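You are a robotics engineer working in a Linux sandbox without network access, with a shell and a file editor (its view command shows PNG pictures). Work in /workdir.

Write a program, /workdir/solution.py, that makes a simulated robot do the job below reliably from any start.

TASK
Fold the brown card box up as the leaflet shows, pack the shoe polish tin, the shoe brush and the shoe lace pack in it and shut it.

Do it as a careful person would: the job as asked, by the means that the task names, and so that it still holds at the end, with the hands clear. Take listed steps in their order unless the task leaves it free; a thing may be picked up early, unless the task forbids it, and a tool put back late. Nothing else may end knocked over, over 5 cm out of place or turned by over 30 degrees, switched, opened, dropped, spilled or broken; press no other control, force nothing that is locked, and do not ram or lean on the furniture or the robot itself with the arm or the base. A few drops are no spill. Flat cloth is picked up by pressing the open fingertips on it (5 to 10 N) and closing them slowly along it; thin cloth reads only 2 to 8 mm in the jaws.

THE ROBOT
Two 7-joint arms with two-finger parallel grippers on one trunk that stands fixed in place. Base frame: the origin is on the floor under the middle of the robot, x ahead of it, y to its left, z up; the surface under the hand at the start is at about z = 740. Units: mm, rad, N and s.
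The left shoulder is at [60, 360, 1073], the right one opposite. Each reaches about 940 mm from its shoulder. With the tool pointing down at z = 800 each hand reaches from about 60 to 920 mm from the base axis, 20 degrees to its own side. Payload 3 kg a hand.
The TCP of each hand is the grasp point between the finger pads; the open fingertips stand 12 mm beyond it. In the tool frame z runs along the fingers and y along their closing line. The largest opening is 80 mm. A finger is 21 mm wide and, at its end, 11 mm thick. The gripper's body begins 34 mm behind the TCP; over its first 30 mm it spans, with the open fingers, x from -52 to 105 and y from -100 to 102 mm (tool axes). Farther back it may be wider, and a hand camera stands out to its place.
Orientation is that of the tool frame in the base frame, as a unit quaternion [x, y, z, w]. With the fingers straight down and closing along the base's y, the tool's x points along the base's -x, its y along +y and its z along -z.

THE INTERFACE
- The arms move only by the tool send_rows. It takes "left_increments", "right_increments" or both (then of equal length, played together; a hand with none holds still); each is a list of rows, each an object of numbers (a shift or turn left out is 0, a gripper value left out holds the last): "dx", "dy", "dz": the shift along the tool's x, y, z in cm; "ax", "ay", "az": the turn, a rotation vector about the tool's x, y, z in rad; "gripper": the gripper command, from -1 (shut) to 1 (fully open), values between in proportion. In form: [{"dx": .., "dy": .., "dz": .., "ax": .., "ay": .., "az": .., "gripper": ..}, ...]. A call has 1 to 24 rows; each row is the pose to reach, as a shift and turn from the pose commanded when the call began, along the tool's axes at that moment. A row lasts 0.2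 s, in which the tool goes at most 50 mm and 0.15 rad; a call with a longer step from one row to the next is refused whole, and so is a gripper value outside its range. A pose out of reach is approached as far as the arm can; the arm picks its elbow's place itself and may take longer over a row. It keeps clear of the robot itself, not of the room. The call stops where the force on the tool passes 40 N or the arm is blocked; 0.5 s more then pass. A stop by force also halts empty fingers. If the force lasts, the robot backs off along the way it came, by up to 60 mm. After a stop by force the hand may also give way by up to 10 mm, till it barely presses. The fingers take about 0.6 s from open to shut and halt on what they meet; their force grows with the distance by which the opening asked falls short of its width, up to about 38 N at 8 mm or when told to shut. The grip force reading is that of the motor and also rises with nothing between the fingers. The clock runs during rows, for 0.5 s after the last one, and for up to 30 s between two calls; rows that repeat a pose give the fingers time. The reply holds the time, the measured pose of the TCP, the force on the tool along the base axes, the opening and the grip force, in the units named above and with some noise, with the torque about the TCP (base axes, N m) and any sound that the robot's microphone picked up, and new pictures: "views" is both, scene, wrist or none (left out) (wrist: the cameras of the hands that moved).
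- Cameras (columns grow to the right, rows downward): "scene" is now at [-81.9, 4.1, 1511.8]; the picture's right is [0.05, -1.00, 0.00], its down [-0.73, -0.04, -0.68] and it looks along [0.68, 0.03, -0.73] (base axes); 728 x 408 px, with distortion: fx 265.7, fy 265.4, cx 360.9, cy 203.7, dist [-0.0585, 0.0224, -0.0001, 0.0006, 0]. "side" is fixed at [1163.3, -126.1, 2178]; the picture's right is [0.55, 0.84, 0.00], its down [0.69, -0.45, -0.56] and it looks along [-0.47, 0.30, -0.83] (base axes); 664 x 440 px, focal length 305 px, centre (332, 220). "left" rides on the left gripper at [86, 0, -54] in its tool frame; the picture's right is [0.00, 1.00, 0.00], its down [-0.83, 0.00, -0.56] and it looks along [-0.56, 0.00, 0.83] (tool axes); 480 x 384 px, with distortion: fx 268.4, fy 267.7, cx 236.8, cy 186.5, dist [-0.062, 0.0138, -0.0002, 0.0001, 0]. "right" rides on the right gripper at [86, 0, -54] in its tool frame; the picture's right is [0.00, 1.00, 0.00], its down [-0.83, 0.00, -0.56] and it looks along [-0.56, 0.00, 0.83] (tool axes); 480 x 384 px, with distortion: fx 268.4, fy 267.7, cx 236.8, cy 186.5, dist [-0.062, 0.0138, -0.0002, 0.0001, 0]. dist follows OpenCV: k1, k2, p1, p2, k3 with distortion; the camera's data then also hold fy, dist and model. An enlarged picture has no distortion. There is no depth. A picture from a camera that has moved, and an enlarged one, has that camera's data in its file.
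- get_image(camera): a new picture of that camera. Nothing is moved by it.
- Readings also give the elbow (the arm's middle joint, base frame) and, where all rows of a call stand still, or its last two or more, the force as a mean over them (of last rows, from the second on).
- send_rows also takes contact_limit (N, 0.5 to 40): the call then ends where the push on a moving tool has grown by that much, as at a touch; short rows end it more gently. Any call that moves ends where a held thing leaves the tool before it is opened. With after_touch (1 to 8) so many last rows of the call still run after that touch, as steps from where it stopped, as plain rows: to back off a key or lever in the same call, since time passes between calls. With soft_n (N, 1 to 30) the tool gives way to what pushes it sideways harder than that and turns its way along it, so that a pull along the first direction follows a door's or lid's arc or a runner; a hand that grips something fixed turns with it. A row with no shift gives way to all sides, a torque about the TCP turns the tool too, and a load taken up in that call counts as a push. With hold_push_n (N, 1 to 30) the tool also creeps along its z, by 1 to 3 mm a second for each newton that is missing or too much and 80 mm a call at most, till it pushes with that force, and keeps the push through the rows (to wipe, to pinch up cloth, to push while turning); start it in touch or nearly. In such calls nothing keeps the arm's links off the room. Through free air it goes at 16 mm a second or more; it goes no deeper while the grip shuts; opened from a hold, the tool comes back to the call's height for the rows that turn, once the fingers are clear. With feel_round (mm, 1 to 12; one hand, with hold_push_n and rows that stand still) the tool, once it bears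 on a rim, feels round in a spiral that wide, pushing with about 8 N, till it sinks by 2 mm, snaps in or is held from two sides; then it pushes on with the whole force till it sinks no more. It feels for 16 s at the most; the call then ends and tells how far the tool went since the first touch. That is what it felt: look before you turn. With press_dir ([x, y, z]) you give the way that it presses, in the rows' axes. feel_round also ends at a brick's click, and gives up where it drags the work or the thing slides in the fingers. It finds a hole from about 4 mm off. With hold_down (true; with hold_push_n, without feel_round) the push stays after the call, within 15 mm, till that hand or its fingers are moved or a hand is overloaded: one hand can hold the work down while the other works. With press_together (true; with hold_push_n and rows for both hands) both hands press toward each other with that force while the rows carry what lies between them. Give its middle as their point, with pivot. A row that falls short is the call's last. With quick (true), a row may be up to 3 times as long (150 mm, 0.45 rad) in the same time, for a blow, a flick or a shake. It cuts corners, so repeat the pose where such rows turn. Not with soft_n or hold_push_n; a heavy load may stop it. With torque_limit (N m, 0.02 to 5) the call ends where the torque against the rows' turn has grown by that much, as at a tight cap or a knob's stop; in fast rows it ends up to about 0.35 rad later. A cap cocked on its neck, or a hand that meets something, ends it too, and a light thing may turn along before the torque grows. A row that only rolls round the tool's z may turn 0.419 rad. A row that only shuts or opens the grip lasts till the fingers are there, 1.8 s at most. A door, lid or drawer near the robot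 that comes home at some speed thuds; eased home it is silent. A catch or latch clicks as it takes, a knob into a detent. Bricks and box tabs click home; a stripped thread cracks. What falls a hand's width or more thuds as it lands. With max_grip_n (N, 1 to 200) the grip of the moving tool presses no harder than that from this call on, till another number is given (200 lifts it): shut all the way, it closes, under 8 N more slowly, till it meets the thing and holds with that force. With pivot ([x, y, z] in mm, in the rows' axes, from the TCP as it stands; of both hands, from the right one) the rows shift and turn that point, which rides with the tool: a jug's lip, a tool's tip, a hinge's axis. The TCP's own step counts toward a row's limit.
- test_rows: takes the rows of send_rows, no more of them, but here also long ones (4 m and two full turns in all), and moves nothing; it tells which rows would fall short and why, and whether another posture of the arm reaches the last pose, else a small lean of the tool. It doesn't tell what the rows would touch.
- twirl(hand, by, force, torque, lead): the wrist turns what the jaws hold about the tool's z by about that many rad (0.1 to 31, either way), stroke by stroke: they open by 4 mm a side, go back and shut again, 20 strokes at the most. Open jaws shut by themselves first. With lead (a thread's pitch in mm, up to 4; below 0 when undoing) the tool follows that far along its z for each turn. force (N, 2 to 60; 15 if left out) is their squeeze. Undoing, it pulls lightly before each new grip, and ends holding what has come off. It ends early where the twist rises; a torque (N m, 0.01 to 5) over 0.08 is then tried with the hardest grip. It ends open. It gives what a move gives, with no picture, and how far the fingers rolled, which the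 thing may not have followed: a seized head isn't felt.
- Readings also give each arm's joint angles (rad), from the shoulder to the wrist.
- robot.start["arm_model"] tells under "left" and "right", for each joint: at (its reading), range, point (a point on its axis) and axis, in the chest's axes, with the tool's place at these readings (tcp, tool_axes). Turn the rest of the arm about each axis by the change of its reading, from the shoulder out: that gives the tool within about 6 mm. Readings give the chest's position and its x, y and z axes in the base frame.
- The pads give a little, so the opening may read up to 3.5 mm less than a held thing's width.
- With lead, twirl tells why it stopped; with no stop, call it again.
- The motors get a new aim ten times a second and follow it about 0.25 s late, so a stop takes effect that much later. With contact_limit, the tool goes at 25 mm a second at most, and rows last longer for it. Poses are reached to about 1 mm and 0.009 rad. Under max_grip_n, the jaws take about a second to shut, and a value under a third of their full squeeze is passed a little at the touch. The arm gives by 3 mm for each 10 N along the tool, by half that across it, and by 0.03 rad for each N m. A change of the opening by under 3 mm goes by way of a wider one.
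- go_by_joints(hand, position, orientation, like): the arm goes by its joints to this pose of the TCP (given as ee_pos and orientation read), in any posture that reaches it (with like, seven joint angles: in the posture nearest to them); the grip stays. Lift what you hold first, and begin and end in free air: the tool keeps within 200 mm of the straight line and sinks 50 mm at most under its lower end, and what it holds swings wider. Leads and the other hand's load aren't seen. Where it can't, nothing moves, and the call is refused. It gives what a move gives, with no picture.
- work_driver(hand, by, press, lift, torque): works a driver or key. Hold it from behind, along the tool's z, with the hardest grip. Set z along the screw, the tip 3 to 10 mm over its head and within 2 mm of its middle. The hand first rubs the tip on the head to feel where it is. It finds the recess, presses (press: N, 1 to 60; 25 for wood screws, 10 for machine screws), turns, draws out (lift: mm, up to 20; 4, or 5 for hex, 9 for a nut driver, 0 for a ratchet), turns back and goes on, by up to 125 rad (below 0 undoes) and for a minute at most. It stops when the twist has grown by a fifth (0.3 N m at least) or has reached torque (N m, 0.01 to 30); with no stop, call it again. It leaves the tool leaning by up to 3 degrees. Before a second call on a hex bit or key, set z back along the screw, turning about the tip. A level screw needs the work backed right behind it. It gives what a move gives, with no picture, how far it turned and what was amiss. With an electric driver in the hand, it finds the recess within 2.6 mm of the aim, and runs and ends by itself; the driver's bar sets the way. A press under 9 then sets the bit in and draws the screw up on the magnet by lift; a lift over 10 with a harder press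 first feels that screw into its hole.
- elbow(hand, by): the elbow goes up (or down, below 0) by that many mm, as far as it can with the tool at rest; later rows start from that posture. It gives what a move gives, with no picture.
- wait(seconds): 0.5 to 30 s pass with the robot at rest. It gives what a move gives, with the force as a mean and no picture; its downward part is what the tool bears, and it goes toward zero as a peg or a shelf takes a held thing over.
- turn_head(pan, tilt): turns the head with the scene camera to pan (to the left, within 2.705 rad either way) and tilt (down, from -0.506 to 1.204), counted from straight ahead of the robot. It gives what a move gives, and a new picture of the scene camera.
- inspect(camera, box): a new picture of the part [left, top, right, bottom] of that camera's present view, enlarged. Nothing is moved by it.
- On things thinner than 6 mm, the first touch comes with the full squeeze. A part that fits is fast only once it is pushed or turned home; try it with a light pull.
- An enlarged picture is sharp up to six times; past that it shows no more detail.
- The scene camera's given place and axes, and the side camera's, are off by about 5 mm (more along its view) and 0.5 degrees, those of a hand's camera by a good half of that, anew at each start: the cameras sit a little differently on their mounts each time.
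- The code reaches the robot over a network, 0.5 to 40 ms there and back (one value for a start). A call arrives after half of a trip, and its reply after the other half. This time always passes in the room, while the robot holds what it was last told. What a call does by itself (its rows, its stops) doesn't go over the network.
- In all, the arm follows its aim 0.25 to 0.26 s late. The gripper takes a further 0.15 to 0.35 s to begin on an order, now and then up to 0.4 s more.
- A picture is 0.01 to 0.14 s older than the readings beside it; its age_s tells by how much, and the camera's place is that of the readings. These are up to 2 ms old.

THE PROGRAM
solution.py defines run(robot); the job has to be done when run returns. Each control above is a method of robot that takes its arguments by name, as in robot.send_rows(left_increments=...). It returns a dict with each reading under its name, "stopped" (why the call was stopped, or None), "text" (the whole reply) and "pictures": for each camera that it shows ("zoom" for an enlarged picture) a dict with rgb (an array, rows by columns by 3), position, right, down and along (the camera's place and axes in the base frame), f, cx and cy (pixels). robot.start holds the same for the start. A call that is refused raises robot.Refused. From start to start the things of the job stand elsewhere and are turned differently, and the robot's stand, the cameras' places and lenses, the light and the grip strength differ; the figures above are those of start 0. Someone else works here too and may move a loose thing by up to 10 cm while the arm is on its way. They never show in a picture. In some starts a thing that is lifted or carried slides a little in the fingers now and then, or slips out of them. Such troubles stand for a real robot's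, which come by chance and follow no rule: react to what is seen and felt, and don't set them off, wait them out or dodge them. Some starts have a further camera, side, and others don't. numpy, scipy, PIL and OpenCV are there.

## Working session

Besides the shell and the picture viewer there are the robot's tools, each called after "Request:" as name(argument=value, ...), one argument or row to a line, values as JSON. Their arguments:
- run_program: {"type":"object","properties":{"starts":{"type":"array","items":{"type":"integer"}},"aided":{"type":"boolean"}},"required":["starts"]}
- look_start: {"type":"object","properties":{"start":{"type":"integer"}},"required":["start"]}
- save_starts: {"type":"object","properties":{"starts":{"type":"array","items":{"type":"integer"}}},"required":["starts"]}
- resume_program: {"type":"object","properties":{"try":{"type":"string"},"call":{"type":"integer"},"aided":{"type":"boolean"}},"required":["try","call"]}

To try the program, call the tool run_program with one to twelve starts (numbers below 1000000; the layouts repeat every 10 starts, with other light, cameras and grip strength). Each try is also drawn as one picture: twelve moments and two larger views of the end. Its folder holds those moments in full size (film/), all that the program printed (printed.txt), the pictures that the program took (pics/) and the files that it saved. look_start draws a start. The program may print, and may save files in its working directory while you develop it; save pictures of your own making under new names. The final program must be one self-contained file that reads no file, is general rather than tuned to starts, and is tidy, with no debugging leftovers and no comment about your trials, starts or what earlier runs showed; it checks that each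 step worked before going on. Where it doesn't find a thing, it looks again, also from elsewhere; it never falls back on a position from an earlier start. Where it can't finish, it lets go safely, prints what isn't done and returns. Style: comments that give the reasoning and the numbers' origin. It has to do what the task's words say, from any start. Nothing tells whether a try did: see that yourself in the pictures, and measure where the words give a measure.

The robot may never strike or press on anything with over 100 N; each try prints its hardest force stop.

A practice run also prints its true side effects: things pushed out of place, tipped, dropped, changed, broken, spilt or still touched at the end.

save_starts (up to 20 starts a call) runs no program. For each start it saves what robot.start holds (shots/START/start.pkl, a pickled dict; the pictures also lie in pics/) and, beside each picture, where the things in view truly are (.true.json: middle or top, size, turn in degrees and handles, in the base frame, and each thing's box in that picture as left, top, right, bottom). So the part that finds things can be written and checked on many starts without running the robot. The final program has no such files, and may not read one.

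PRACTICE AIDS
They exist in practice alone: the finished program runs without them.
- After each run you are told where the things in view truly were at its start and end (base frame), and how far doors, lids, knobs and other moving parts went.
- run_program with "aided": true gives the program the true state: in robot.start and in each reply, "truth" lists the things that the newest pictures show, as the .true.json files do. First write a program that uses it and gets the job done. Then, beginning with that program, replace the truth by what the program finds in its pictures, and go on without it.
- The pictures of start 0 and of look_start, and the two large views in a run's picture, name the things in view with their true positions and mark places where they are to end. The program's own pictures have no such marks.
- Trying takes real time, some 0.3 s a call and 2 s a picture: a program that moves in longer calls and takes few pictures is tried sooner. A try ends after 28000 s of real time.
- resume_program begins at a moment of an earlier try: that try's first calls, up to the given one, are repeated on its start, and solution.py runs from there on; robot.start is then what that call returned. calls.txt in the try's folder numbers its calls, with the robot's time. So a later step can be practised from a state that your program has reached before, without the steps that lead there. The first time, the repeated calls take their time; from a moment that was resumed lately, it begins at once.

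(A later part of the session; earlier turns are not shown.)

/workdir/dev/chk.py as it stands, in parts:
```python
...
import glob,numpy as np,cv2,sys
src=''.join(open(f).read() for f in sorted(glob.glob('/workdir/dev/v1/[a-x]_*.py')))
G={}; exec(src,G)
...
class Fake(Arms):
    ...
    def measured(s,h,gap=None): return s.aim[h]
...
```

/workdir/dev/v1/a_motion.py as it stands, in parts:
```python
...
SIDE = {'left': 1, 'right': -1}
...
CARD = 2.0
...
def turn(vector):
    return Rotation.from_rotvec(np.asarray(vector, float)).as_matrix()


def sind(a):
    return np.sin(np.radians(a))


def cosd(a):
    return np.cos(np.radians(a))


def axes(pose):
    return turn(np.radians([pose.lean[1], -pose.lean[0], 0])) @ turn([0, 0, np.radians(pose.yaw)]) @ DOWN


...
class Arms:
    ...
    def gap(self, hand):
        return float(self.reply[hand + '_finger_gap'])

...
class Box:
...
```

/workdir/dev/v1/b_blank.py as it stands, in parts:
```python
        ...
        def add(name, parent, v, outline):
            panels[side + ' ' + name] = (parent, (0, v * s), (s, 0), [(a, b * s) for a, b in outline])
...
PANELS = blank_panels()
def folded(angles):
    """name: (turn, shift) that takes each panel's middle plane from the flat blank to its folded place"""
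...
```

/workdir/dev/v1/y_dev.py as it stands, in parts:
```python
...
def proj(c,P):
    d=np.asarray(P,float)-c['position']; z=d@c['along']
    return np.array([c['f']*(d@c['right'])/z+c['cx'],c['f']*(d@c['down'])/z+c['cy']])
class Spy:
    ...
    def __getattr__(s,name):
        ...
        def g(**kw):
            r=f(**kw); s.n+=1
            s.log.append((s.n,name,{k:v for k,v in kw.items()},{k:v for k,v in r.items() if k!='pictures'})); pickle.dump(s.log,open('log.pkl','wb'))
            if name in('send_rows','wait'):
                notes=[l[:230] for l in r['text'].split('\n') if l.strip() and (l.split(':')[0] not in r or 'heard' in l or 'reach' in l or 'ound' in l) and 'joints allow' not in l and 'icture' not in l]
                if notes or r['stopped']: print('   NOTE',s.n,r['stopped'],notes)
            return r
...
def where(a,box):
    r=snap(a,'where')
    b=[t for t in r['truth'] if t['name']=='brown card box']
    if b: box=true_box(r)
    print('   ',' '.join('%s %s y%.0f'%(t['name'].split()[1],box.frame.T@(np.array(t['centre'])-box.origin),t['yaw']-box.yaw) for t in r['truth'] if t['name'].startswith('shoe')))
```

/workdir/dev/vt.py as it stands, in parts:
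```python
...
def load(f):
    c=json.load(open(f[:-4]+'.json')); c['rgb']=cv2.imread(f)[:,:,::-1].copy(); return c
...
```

View /tmp/m.png

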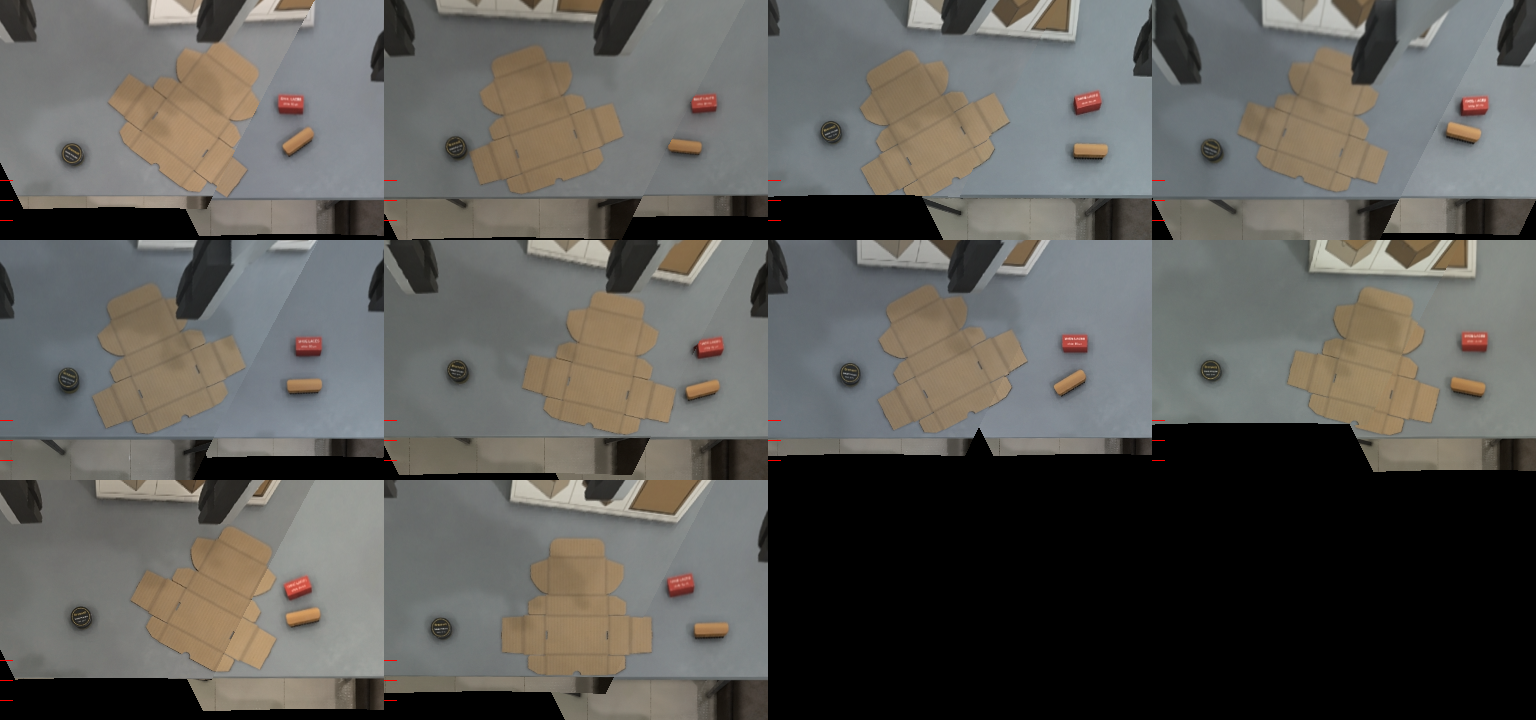

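```bash
cd /workdir; cat > dev/v1/c_vision.py <<'E'


TABLE = 740.0


def blocks(gap):
    """Boxes (low corner, high corner; tool axes, from the fingertips) that enclose a hand."""
    fingers = [((-13, s * gap / 2 - 2 * s, 2), (13, s * (gap / 2 + 14), -24)) for s in (1, -1)]
    roots = [((-13, s * gap / 2 - 2 * s, -20), (13, s * (gap / 2 + 28), -48)) for s in (1, -1)]
    return fingers + roots + [((-33, -106, -42), (33, 106, -115))]


WRIST = [((-55, -20, -52), (108, 20, -100)), ((-55, -70, -110), (55, 95, -330))]


class View:
    """A picture of a hand's camera. mount is that camera's shift and turn from its given place."""

    def __init__(self, picture, hand, mount, poses):
        self.hand, self.mount = hand, mount
        self.given = np.array(picture['position'], float), np.column_stack([picture[k] for k in ('right', 'down', 'along')])
        self.focal = np.array([picture['f'], picture.get('fy', picture['f'])], float)
        self.centre = np.array([picture['cx'], picture['cy']], float)
        self.dist = np.array(picture.get('dist', np.zeros(5)), float)
        colour = np.log(cv2.GaussianBlur(np.float32(picture['rgb']), (0, 0), 0.7) + 6)
        self.warmth = colour[..., 0] - colour[..., 2]
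        self.redness = colour[..., 0] - colour[..., 1]
        self.light = colour.mean(axis=2)
        self.free = np.ones(self.light.shape, np.uint8)
        for name, pose in poses.items():
            for low, high in blocks(pose.gap) + ([] if name == hand else WRIST):
                grid = np.stack(np.meshgrid(*np.linspace(low, high, 7).T), -1).reshape(-1, 3)
                seen = self.local(pose.tip + grid @ axes(pose).T)
                seen = seen[seen[:, 2] > 0.4 * np.linalg.norm(seen, axis=1)]
                if len(seen) > 2:
                    cv2.fillConvexPoly(self.free, cv2.convexHull(np.int32(self.lens(seen))), 0)
        self.free = np.float32(cv2.erode(self.free, np.ones((7, 7), np.uint8), borderValue=0))
        self.warmth -= self.of_table(self.warmth)
        self.redness -= self.of_table(self.redness)
        self.light -= self.of_table(self.light)

    @property
    def position(self):
        return self.given[0] + self.given[1] @ self.mount[:3]

    @property
    def frame(self):
        return self.given[1] @ turn(np.radians(self.mount[3:]))

    def local(self, points):
        return (points - self.position) @ self.frame

    def lens(self, seen):
        flat = seen[..., :2] / np.maximum(seen[..., 2:], 1e-3)
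        x, y = flat[..., 0], flat[..., 1]
        r2 = np.minimum(x * x + y * y, 2.0)
        k1, k2, p1, p2, k3 = self.dist
        skew = np.stack([2 * p1 * x * y + p2 * (r2 + 2 * x * x), p1 * (r2 + 2 * y * y) + 2 * p2 * x * y], -1)
        bent = flat * (1 + r2 * (k1 + r2 * (k2 + r2 * k3)))[..., None] + np.clip(skew, -0.01, 0.01)
        return np.clip(bent * self.focal + self.centre, -5000, 5000)

    def pixels(self, points):
        return self.lens(self.local(points))

    @staticmethod
    def read(image, pixels):
        grid = np.float32(pixels).reshape(-1, pixels.shape[-2], 2)
        return cv2.remap(image, grid, None, cv2.INTER_LINEAR).reshape(pixels.shape[:-1])

    def of_table(self, image):
        """The table's value in one of the images: the table is the bluest thing in view."""
        pixels = self.pixels(ground(520, 880, -450, 450, 12, 0))
        seen = self.read(self.free, pixels) > 0.9
        if seen.sum() < 30:
            return float(np.median(image))
        warmth = self.read(self.warmth, pixels)[seen]
        return float(np.median(self.read(image, pixels)[seen][warmth < np.percentile(warmth, 8) + 0.12]))


def ground(x0, x1, y0, y1, step, height):
    x, y = np.meshgrid(np.arange(x0, x1, step), np.arange(y0, y1, step), indexing='ij')
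    return np.stack([x, y, np.full(x.shape, TABLE + height)], -1)


def blank_samples():
    """The blank as a map of panel numbers (1 mm cells), and points round every panel with their outward normals."""
    cells = np.full((500, 500), -1, np.int16)
    rim = []
    for number, (_, _, _, outline) in enumerate(PANELS.values()):
        outline = np.array(outline, float)
        cv2.fillPoly(cells, [np.int32(np.round((outline[:, ::-1] + 250) * 16))], number, shift=4)
        sense = np.sign(cv2.contourArea(np.float32(outline), oriented=True))
        for a, b in zip(outline, np.roll(outline, -1, axis=0)):
            length = np.linalg.norm(b - a)
            normal = sense * np.array([b[1] - a[1], a[0] - b[0]]) / length
            count = int(length // 4)
            rim += [(number, *(a + (b - a) * (k + 0.5) / count), 0, *normal, 0) for k in range(count if count > 1 else 0)]
    rim = np.array(rim)
    return cells, rim[:, 0].astype(int), rim[:, 1:4], rim[:, 4:]


CELLS, RIM_PANEL, RIM_POINT, RIM_NORMAL = blank_samples()


def placed(box):
    """Every panel's turn and shift in the base frame."""
    panels = folded(box.angles).values()
    return (np.array([box.frame @ spin for spin, _ in panels]), np.array([box.point(*shift) for _, shift in panels]))


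def carried(panels, numbers, points):
    return np.einsum('nij,nj->ni', panels[0][numbers], points) + panels[1][numbers]


def first_hit(panels, eye, points):
    """For the rays from the eye through the points: how far the nearest panel lies, and which it is."""
    rays = points - eye
    rays /= np.linalg.norm(rays, axis=1, keepdims=True)
    nearest, which = np.full(len(rays), np.inf), np.full(len(rays), -1)
    for number, (spin, shift) in enumerate(zip(*panels)):
        start, way = (eye - shift) @ spin, rays @ spin
        far = -start[2] / np.where(np.abs(way[:, 2]) < 1e-6, 1e-6, way[:, 2])
        cell = np.int32(np.clip(start[:2] + far[:, None] * way[:, :2] + 250.5, 0, 499))
        hit = (CELLS[cell[:, 0], cell[:, 1]] == number) & (far > 0) & (far < nearest)
        nearest[hit], which[hit] = far[hit], number
    return nearest, which


Edges = namedtuple('Edges', 'panel point pixel across outline')


def edges(view, box):
    """The edges of the card that the view should show; outline marks those with no card behind them."""
    panels, eye = placed(box), view.position
    spin = panels[0][RIM_PANEL]
    middle = carried(panels, RIM_PANEL, RIM_POINT)
    sight = middle - eye
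    depth = np.linalg.norm(sight, axis=1)
    outward, face = np.einsum('nij,nj->ni', spin, RIM_NORMAL), spin[:, :, 2]
    along = np.cross(face, outward)
    away = np.cross(along, sight)
    away *= (np.sign(np.sum(away * outward, axis=1)) / np.maximum(np.linalg.norm(away, axis=1), 1e-6))[:, None]
    # Of the two faces of the card, the one that sticks out farther in the picture makes the edge.
    point = RIM_POINT + np.outer(np.sign(np.sum(away * face, axis=1)), [0, 0, CARD / 2])
    edge = carried(panels, RIM_PANEL, point)
    pixel = view.pixels(edge)
    tangent, beyond = view.pixels(edge + along) - pixel, view.pixels(edge + away) - pixel
    size = np.linalg.norm(tangent, axis=1)
    across = tangent[:, ::-1] * [1, -1] / np.maximum(size, 1e-6)[:, None]
    across *= np.sign(np.sum(across * beyond, axis=1))[:, None]
    before, _ = first_hit(panels, eye, edge)
    behind, other = first_hit(panels, eye, edge + 3.5 * away)
    flush = (other >= 0) & (np.abs(behind - depth) < 8) & (np.abs(np.sum(panels[0][other][:, :, 2] * face, axis=1)) > 0.85)
    shown = (before > depth - 4) & (behind > depth - 8) & ~flush & (size * depth > 0.4 * view.focal[0])
    shown &= view.read(view.free, pixel) > 0.9
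    return Edges(RIM_PANEL[shown], point[shown], pixel[shown], across[shown], other[shown] < 0)


def contrast(view, found, offsets):
    """How strong an edge the picture has at these offsets (pixels) across each expected edge; 1 is a plain one."""
    def profile(image, shift):
        middle = found.pixel[:, None] + (offsets + shift)[None, :, None] * found.across[:, None]
        side = 1.5 * found.across[:, None, ::-1] * [1, -1]
        return sum(view.read(image, middle + k * side) for k in (-1, 0, 1)) / 3
    warm = (profile(view.warmth, -1) - profile(view.warmth, 1)) / 0.12
    shade = np.abs(profile(view.light, -1) - profile(view.light, 1)) / 0.08
    return np.where(found.outline[:, None], warm, shade) * (profile(view.free, 0) > 0.9)


def matched(view, found, reach):
    """The offset of the best edge near each expected one, and whether there is one."""
    offsets = np.arange(-reach, reach + 0.1, 0.5)
    strength = contrast(view, found, offsets)
    peak = (strength[:, 1:-1] >= strength[:, :-2]) & (strength[:, 1:-1] > strength[:, 2:])
    best = 1 + np.argmax(peak * np.minimum(strength[:, 1:-1], 3) * np.exp(-(offsets[1:-1] / reach) ** 2), axis=1)
    low, top, high = (strength[np.arange(len(best)), best + k] for k in (-1, 0, 1))
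    offset = offsets[best] + 0.25 * np.clip((high - low) / np.maximum(2 * top - low - high, 1e-6), -1, 1)
    return offset, (top > 0.8) & (top >= low) & (top >= high)


def refine(views, box, hinges=(), mounts=(), reaches=(8, 5, 3, 2.5)):
    """Fits the box's place, these hinges' angles and these cameras' mounts to the edges in the views.
    Gives the box and the share of its outline that the pictures confirm."""
    hinges = list(hinges)

    def build(values):
        for k, mount in enumerate(mounts):
            mount[:] = values[3 + len(hinges) + 6 * k:][:6]
        return Box([*values[:2], TABLE], values[2], {**box.angles, **dict(zip(hinges, values[3:]))})

    values = np.r_[box.origin[:2], box.yaw, [box.angles.get(name, 0.0) for name in hinges], np.ravel(mounts)]
    expected = np.r_[values[:3 + len(hinges)], np.zeros(6 * len(mounts))]
    # How far each value may be off: the cameras by 3 mm and 0.3 degrees (the robot's data).
    spread = np.r_[20, 20, 10, np.full(len(hinges), 4.0), np.tile([3, 3, 3, 0.3, 0.3, 0.3], len(mounts))]
    share = 0.0
    for reach in reaches:
        found = [edges(view, build(values)) for view in views]
        seen = [(view, part) for view, part in zip(views, found) if len(part.panel)]
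        if not seen:
            break
        offset, good = map(np.concatenate, zip(*[matched(view, part, reach) for view, part in seen]))
        outline = np.concatenate([part.outline for _, part in seen])

        def moved(trial):
            panels = placed(build(trial))
            return np.concatenate([np.sum((view.pixels(carried(panels, part.panel, part.point)) - part.pixel) * part.across, axis=1)
                                   for view, part in seen])
        slope = np.column_stack([moved(values + 0.05 * unit) / 0.05 for unit in np.eye(len(values))])
        change, miss = np.zeros(len(values)), offset
        for scale in (reach / 2, reach / 3, reach / 4, reach / 5):
            weight = good * np.where(outline, 1.0, 0.25) / (1 + (miss / scale) ** 2)
            change = np.linalg.solve(slope.T @ (weight[:, None] * slope) + np.diag(spread ** -2.0),
                                     slope.T @ (weight * offset) + (expected - values) / spread ** 2)
            miss = offset - slope @ change
        values = values + change
        share = np.sum(good & outline & (np.abs(miss) < 1.5)) / max(outline.sum(), 60)
    return build(values), share


def search(views, box, shift, swing):
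    """The place within shift mm and swing degrees at which the box best covers the card colour in the views."""
    cells = np.argwhere(CELLS[::14, ::14] >= 0) * 14
    points = np.c_[cells - 250, np.zeros(len(cells))]
    points = carried(placed(Box(np.zeros(3), 0, box.angles)), CELLS[cells[:, 0], cells[:, 1]], points)
    # Card counts for a place, table against it, and what is hidden or out of view neither way.
    votes = [cv2.GaussianBlur(view.free * np.clip((view.warmth - 0.42) / 0.1, -1.5, 1), (0, 0), 2) for view in views]
    for step, shift, swing in ((14, shift, swing), (4, 12, 6)):
        moves = np.arange(-(shift // step), shift // step + 1) * step
        moves = np.stack(np.meshgrid(moves, moves, [0]), -1).reshape(-1, 1, 3)
        trials = []
        for yaw in box.yaw + np.arange(-(2 * swing // step), 2 * swing // step + 1) * step / 2:
            cloud = box.origin + moves + points @ turn([0, 0, np.radians(yaw)]).T
            score = sum(view.read(vote, view.pixels(cloud)).mean(axis=1) for view, vote in zip(views, votes))
            score = score - 2e-4 * np.linalg.norm(moves[:, 0], axis=1)
            trials.append((score.max(), yaw, box.origin + moves[score.argmax(), 0]))
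        _, yaw, origin = max(trials, key=lambda trial: trial[0])
        box = Box(origin, yaw, box.angles)
    return box
E
cat > dev/vis.py <<'E'
"""offline helpers for the vision code"""
import glob,numpy as np,cv2,pickle,json,time
np.set_printoptions(precision=1,suppress=True,linewidth=200)
exec(''.join(open(f).read() for f in sorted(glob.glob('/workdir/dev/v1/[a-x]_*.py'))),globals())
class R0:
    def __init__(s,r): s.start=r
def mkview(r,hand,mount=None):
    a=Arms(R0(r)); v=View(r['pictures'][hand],hand,np.zeros(6) if mount is None else mount,{h:a.measured(h,a.gap(h)) for h in SIDE}); v.rgb=r['pictures'][hand]['rgb']; return v
def overlay(v,box,k=2):
    im=cv2.resize(v.rgb[:,:,::-1],None,fx=k,fy=k,interpolation=cv2.INTER_CUBIC)
    m=cv2.resize(v.free,None,fx=k,fy=k)<0.5; im[m]=im[m]*0.6+np.array([60,0,0])*.4
    e=edges(v,box)
    if len(e.panel):
        off,good=matched(v,e,2.5)
        for p,o,g,f in zip(e.pixel,e.outline,good,off):
            c=((0,255,0) if o else (255,255,0)) if g and abs(f)<1.5 else (0,0,255)
            cv2.circle(im,tuple(int(round(x)) for x in (p+.5)*k-.5),1,c,-1)
    return im
def tile(ims,cols,f='/tmp/m.png'):
    ims=list(ims)
    while len(ims)%cols: ims.append(ims[0]*0)
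    cv2.imwrite(f,np.vstack([np.hstack(ims[i:i+cols]) for i in range(0,len(ims),cols)]))
E
cat > /tmp/t.py <<'E'
import sys; sys.path.insert(0,'/workdir/dev')
from vis import *
ims=[]
for i in range(20):
    S=pickle.load(open(f'/workdir/shots/{i}/start.pkl','rb'))
    T=json.load(open(f'/workdir/shots/{i}/pics/000_scene.true.json')); T=T if isinstance(T,list) else T.get('things',T)
    b=[t for t in T if t['name']=='brown card box']
    t0=time.time(); M={h:np.zeros(6) for h in SIDE}
    V=[mkview(S,h,M[h]) for h in SIDE]; t1=time.time()
    c=search(V,Box([650,0,TABLE],0),160,70); t2=time.time()
    r,q=refine(V,c,mounts=list(M.values()),reaches=(10,8,5,3,2.5)); t3=time.time()
    print(i,b and (b[0]['centre'][:2],b[0]['yaw']+90),c.origin[:2],c.yaw,r.origin[:2],'%.1f q%.2f'%(r.yaw,q),M['left'],M['right'],'%.1f %.1f %.1f'%(t1-t0,t2-t1,t3-t2))
    if i in (0,7): ims+=[overlay(v,r) for v in V]
tile(ims,2)
E
python3 /tmp/t.py
```

```text
0 ([659.0, 35.0], -37.0) [660.  32.] -37.0 [657.7  36.3] -36.8 q0.99 [ 1.8 -3.6  2.5  0.3 -0.   0. ] [-1.9  2.   0.1 -0.1 -0.1  0.1] 0.1 3.7 0.4
1 ([640.0, 74.0], 19.0) [640.  74.] 19.0 [641.9  74.5] 18.8 q0.99 [-1.8  1.9  0.5  0.1  0.1 -0.1] [ 1.8  0.8 -4.6 -0.   0.1  0. ] 0.1 3.6 0.4
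2 ([638.0, 65.0], 29.0) [636.  60.] 30.0 [637.5  64.8] 29.4 q0.98 [-0.2  1.1  3.4 -0.1  0.1  0.2] [ 0.1 -1.3 -3.3  0.1  0.3 -0.2] 0.1 3.4 0.5
3 ([647.0, 76.0], -20.0) [646.  76.] -19.0 [648.1  77.1] -19.7 q0.99 [ 0.4  1.8 -5.8 -0.3 -0.2  0. ] [-0.4  0.9  1.8  0.3 -0.1 -0.1] 0.1 3.3 0.4
4 ([645.0, 62.0], 24.0) [646.  60.] 25.0 [643.   60.6] 23.6 q0.99 [-0.2 -1.2  1.5  0.1 -0.  -0.1] [ 0.2 -0.6  1.2  0.  -0.1 -0. ] 0.1 3.1 0.2
5 ([631.0, -54.0], -13.0) [632. -60.] -12.0 [633.4 -56.7] -13.2 q0.99 [ 0.5  2.5 -6.8 -0.2  0.  -0.1] [-0.6  3.8 -2.5 -0.1 -0.   0.2] 0.0 1.7 0.2
6 ([654.0, 24.0], 28.0) [650.  18.] 28.0 [652.1  21.1] 27.7 q0.99 [ 0.4  1.2 -0.3  0.   0.  -0. ] [-0.5  1.5 -3.8 -0.3  0.1  0. ] 0.0 1.7 0.2
7 ([633.0, -49.0], -15.0) [632. -46.] -14.0 [633. -48.] -14.4 q0.99 [ 1.3 -0.  -2.5  0.3 -0.   0.1] [-1.2  0.2  2.2 -0.  -0.2 -0. ] 0.0 1.7 0.2
8 ([655.0, -27.0], -28.0) [650. -28.] -28.0 [651.3 -27.8] -28.3 q0.99 [ 2.4  2.5 -1.1 -0.   0.1 -0.1] [-2.4 -3.3  2.2  0.1 -0.  -0. ] 0.0 1.7 0.2
9 ([613.0, -2.0], 0.0) [612.   0.] 0.0 [612.8  -2.7] 0.0 q0.99 [ 1.5  1.7 -3.   0.2 -0.2 -0.3] [-1.5  0.   0.5  0.  -0.2  0. ] 0.0 1.7 0.2
10 ([659.0, 35.0], -37.0) [660.  34.] -35.0 [656.6  33.9] -37.0 q0.98 [ 1.4 -1.1 -6.1  0.  -0.2  0.2] [-1.4 -1.6 10.2  0.2  0.1  0.2] 0.0 1.7 0.2
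11 ([640.0, 74.0], 19.0) [636.  74.] 19.0 [637.7  72.3] 18.6 q0.98 [-0.3  1.2 -2.   0.1  0.1  0. ] [ 0.3  0.4 -0.4  0.2 -0.2 -0.1] 0.0 1.6 0.2
12 ([638.0, 65.0], 29.0) [636.  66.] 30.0 [639.5  62.2] 29.4 q0.99 [-0.7  3.7 -4.5 -0.  -0.1 -0.4] [ 0.8  0.3 -1.6 -0.  -0.2  0.2] 0.0 1.6 0.2
13 ([647.0, 76.0], -20.0) [642.  74.] -19.0 [647.8  74.7] -19.4 q0.98 [ 2.7 -0.3 -2.2 -0.1  0.2 -0.1] [-2.7  0.1  2.1  0.  -0.1  0.2] 0.0 1.6 0.2
14 ([645.0, 62.0], 24.0) [644.  62.] 25.0 [643.3  62.5] 23.8 q0.99 [ 1.3  0.6 -1.6 -0.  -0.1  0. ] [-1.3  0.9 -0.5 -0.  -0.1 -0.2] 0.0 1.6 0.2
15 ([631.0, -54.0], -13.0) [632. -52.] -12.0 [631.4 -53.9] -13.0 q0.99 [-0.7 -1.2 -5.5 -0.1 -0.   0.1] [ 0.8  2.6  3.5  0.1 -0.1  0.2] 0.0 1.6 0.2
16 ([654.0, 24.0], 28.0) [658.  24.] 28.0 [655.9  22.7] 27.5 q0.99 [ 0.8  1.  -1.3 -0.1 -0.1  0. ] [-0.7  0.2 -0.5  0.1 -0.1 -0.1] 0.0 2.0 0.2
17 ([633.0, -49.0], -15.0) [626. -50.] -12.0 [629.5 -47.6] -14.7 q0.98 [-0.4  4.2  0.2 -0.2 -0.  -0.1] [ 0.4 -3.2 -1.7 -0.1  0.2 -0.2] 0.0 1.7 0.2
18 ([655.0, -27.0], -28.0) [650. -32.] -28.0 [653.1 -29.2] -28.4 q0.97 [ 1.6 -0.1 -1.2 -0.1  0.2  0.1] [-1.7 -1.4  3.3 -0.   0.2  0.2] 0.0 1.6 0.2
19 ([613.0, -2.0], 0.0) [612.  -6.] 0.0 [614.8  -1.5] 0.3 q0.99 [ 2.   4.5  0.7 -0.   0.4  0.2] [-2.2  0.7 -8.4 -0.3  0.2 -0.1] 0.0 1.7 0.2
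```

View /tmp/m.png

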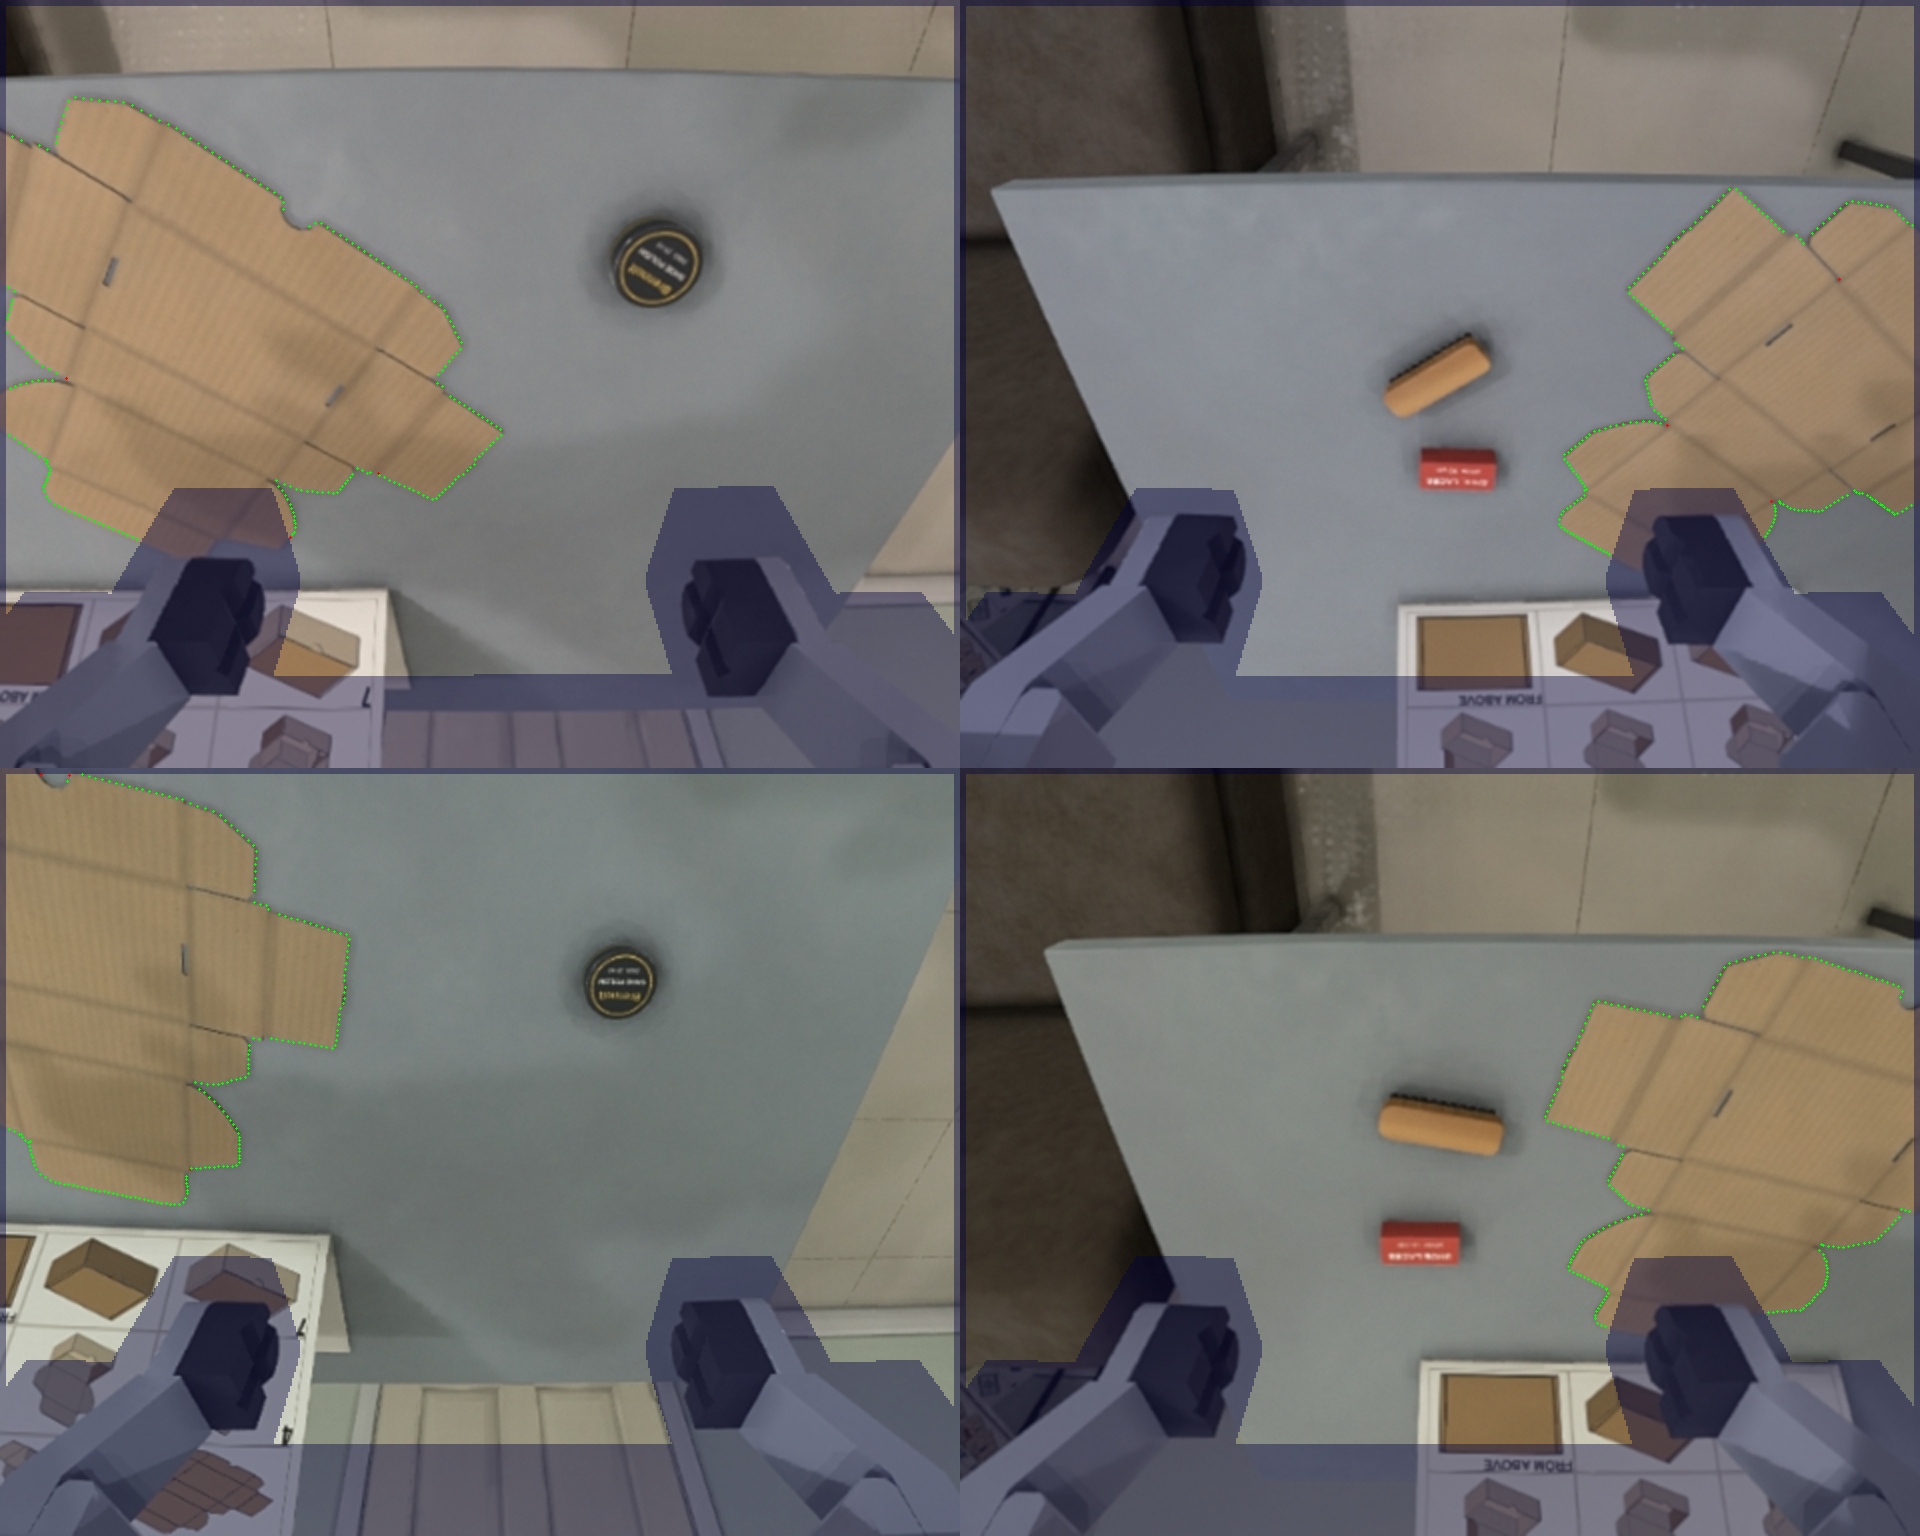

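```bash
cd /workdir; cat >> dev/v1/c_vision.py <<'E'


def panels_under(hinge):
    names = {hinge}
    for name, (parent, _, _, _) in PANELS.items():
        if parent in names:
            names.add(name)
    return [number for number, name in enumerate(PANELS) if name in names]


def swung(views, box, hinge, span):
    """The box with this hinge at the angle, within span degrees, whose edges the views bear out best."""
    moving, middle = panels_under(hinge), box.angles.get(hinge, 0.0)
    trials = []
    for angle in np.arange(max(middle - span, -12), min(middle + span, 172), 3.0):
        trial = Box(box.origin, box.yaw, {**box.angles, hinge: angle})
        score = -0.03 * abs(angle - middle)
        for view in views:
            found = edges(view, trial)
            found = Edges(*(part[np.isin(found.panel, moving)] for part in found))
            if len(found.panel):
                score += np.sum(np.minimum(contrast(view, found, np.arange(-1.5, 1.6, 0.5)).max(axis=1), 2) - 1)
        trials.append((score, trial))
    return max(trials, key=lambda trial: trial[0])[1]


def locate(views, box, hinges=(), span=45):
    best = None
    for start in (lambda: box, lambda: search(views, box, 126, 28)):
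        found, _ = refine(views, start(), reaches=(12, 8, 5))
        for hinge in hinges:
            found = swung(views, found, hinge, span)
        found, share = refine(views, found, hinges, reaches=(5, 3, 2.5))
        if best is None or share > best[1]:
            best = found, share
        if share > 0.8:
            break
    return best


def table_edge(views):
    """The table's near edge as (x at y = 0, slope), from views that look down on it from above the table."""
    grid = ground(380, 640, -300, 300, 2, 0)
    points = []
    for view in views:
        pixels = view.pixels(grid)
        warmth = cv2.blur(view.read(view.warmth, pixels), (5, 1))
        plain = (np.abs(warmth) < 0.09) & (view.read(view.free, pixels) > 0.9)
        floor = (warmth > 0.12) & (warmth < 0.5) & (view.read(view.free, pixels) > 0.9)
        rise = (warmth[:-6] - warmth[6:]) * (floor[:-6] & plain[6:])
        steep = (warmth[2:-4] - warmth[4:-2]) * (rise > 0.1)
        points += [grid[row + 3, column, :2] for column, row in enumerate(steep.argmax(axis=0)) if steep[row, column] > 0]
    if len(points) < 40:
        return None
    x, y = np.array(points).T
    near = np.abs(x - np.median(x)) < 25
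    for limit in (8, 4, 3):
        if near.sum() < 30:
            return None
        slope, offset = np.polyfit(y[near], x[near], 1)
        near = np.abs(x - offset - slope * y) < limit
    return offset, slope


Shape = namedtuple('Shape', 'length width height corner')
THINGS = {'lace pack': Shape(60, 30, 18, 1), 'brush': Shape(80, 26, 23, 8), 'tin': Shape(50, 50, 19, 25)}


def covered(view, box):
    """The pixels that the card takes up."""
    mask = np.zeros(view.free.shape, np.uint8)
    for (_, _, _, outline), spin, shift in zip(PANELS.values(), *placed(box)):
        cv2.fillPoly(mask, [np.int32(view.pixels(np.c_[outline, np.zeros(len(outline))] @ spin.T + shift))], 1)
    return np.float32(cv2.dilate(mask, np.ones((7, 7), np.uint8)))


def spot(view, box, name):
    """Where this thing lies on the table, as (x, y, yaw of its length), or None."""
    shape = THINGS[name]
    grid = ground(470, 900, -560, 560, 1.25, shape.height / 2)
    pixels = view.pixels(grid)
    warmth, redness, light, free, card = (view.read(image, pixels) for image in
                                          (view.warmth, view.redness, view.light, view.free, covered(view, box)))
    red = cv2.morphologyEx(np.uint8(redness > 0.6), cv2.MORPH_CLOSE, np.ones((7, 7), np.uint8))
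    mask = red if name == 'lace pack' else np.uint8((warmth > 0.4) | (light < -0.75)) & ~cv2.dilate(red, np.ones((7, 7), np.uint8))
    mask = cv2.morphologyEx(mask & (card < 0.5) & (free > 0.9), cv2.MORPH_OPEN, np.ones((3, 3), np.uint8))
    mask = cv2.morphologyEx(mask, cv2.MORPH_CLOSE, np.ones((3, 3), np.uint8))
    bearings = np.arange(0, 360, 5.0)
    ways = np.c_[cosd(bearings), sind(bearings)]
    turned = bearings - np.arange(0, 180)[:, None]
    plan = ((shape.length / 2 - shape.corner) * np.abs(cosd(turned)) + (shape.width / 2 - shape.corner) * np.abs(sind(turned))
            + shape.corner)
    best, found = 3.0, None
    for blob in cv2.findContours(mask, cv2.RETR_EXTERNAL, cv2.CHAIN_APPROX_SIMPLE)[0]:
        if cv2.contourArea(blob) < max(400, 0.8 * cv2.contourArea(cv2.convexHull(blob))):
            continue
        # How far the blob reaches each way: its odd part is its place, its even part its plan plus its height seen aslant.
        reach = (grid[blob[:, 0, 1], blob[:, 0, 0], :2] @ ways.T).max(axis=0)
        middle = 2 * reach @ ways / len(ways)
        sight = np.r_[middle, grid[0, 0, 2]] - view.position
        reach -= ways @ middle + np.abs(ways @ sight[:2]) * shape.height / 2 / -sight[2]
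        miss = reach - plan
        error = np.sqrt(miss.var(axis=1) + 0.3 * miss.mean(axis=1) ** 2)
        if error.min() < best:
            best, found = error.min(), np.r_[middle, error.argmin()]
    return found
E
cat > /tmp/t.py <<'E'
import sys; sys.path.insert(0,'/workdir/dev')
from vis import *
for i in range(0,20):
    S=pickle.load(open(f'/workdir/shots/{i}/start.pkl','rb'))
    T={}
    for c in S['pictures']:
        J=json.load(open(f'/workdir/shots/{i}/pics/000_{c}.true.json')); J=J if isinstance(J,list) else J.get('things',J)
        T.update({t['name']:t for t in J})
    M={h:np.zeros(6) for h in SIDE}
    V=[mkview(S,h,M[h]) for h in SIDE]
    b=T['brown card box']
    r,q=refine(V,Box([*b['centre'][:2],740],b['yaw']+90),mounts=list(M.values()),reaches=(10,8,5,3,2.5)); t0=time.time()
    out=[]
    for n,tn in (('lace pack','shoe lace pack'),('brush','shoe brush'),('tin','shoe polish tin')):
        for v in V:
            p=spot(v,r,n)
            if p is not None:
                d=p-[*T[tn]['centre'][:2],T[tn]['yaw']]; d[2]=(d[2]+90)%180-90 if n!='tin' else 0
                out.append('%s/%s%s'%(n[:4],v.hand[0],d))
    print(i,np.array(table_edge(V) or 0)*[1,100],' '.join(out),'%.1f'%(time.time()-t0))
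E
python3 /tmp/t.py
```

```text
0 [506.1   1. ] lace/r[-1.2  1.5  0. ] brus/r[ 1.3  0.8 -2. ] 0.7
1 [507.8  -1.1] lace/r[4.  1.8 0. ] brus/l[-135.2  172.9    6. ] brus/r[5.3 2.7 1. ] 0.9
2 [502.  -0.] lace/r[0.6 0.2 0. ] brus/r[2.  0.2 0. ] 0.7
3 [504.7  -0.2] lace/r[ 0.1  0.2 -3. ] brus/l[-174.3  213.2   19. ] brus/r[ 1.8 -0.2 -1. ] 0.7
4 [503.3  -1.3] lace/r[ 0.4 -1.7  0. ] brus/r[ 1.5 -0.8  0. ] 0.7
5 [506.9   0.4] lace/r[ 3.1 -4.   0. ] brus/r[ 4.7 -3.9 -2. ] 0.7
6 [506.2  -0.1] lace/r[ 0.1 -1.7  0. ] brus/r[ 1.1 -1.5  0. ] 0.7
7 [505.7  -0.1] lace/r[1.6 0.8 0. ] brus/r[3.3 0.9 0. ] 0.7
8 [502.7  -0.6] lace/r[-1.9 -0.2 -1. ] brus/r[-0.8 -0.5  0. ] 1.0
9 [504.3   1.4] lace/r[-0.5 -1.4 -2. ] brus/r[ 1.4 -1.7 -1. ] 0.8
10 [503.9   1.1] lace/r[-2.5 -2.  -1. ] brus/r[-0.7 -2.1 -2. ] 0.8
11 [504.6   0.4] lace/r[-1.4 -2.2  0. ] brus/r[-0.3 -1.2  0. ] 0.7
12 [507.6  -2. ] lace/r[ 1.  -1.9 -1. ] brus/r[ 3.5 -1.4 -1. ] 0.7
13 [505.6   0.2] lace/r[ 2.2 -1.9 -1. ] brus/r[ 3.4 -2.6 -2. ] 0.8
14 [504.2  -0.8] brus/r[2.3 1.1 0. ] 0.9
15 [506.4   0.2] lace/r[ 1.9 -1.1  0. ] brus/r[ 3.3 -1.  -1. ] 0.8
16 [505.9   0.1] lace/r[2.2 0.1 0. ] brus/r[ 4.  0. -1.] 0.8
17 [505.2  -1.9] lace/r[-3.1  0.7  0. ] brus/r[-1.6  0.7 -1. ] 0.6
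18 [503.7   0.8] lace/r[-0.9 -1.9 -2. ] brus/r[ 0.4 -2.3 -1. ] 0.7
19 [505.6   0.2] lace/r[2.9 0.5 1. ] brus/r[5.3 0.1 0. ] 0.7
```

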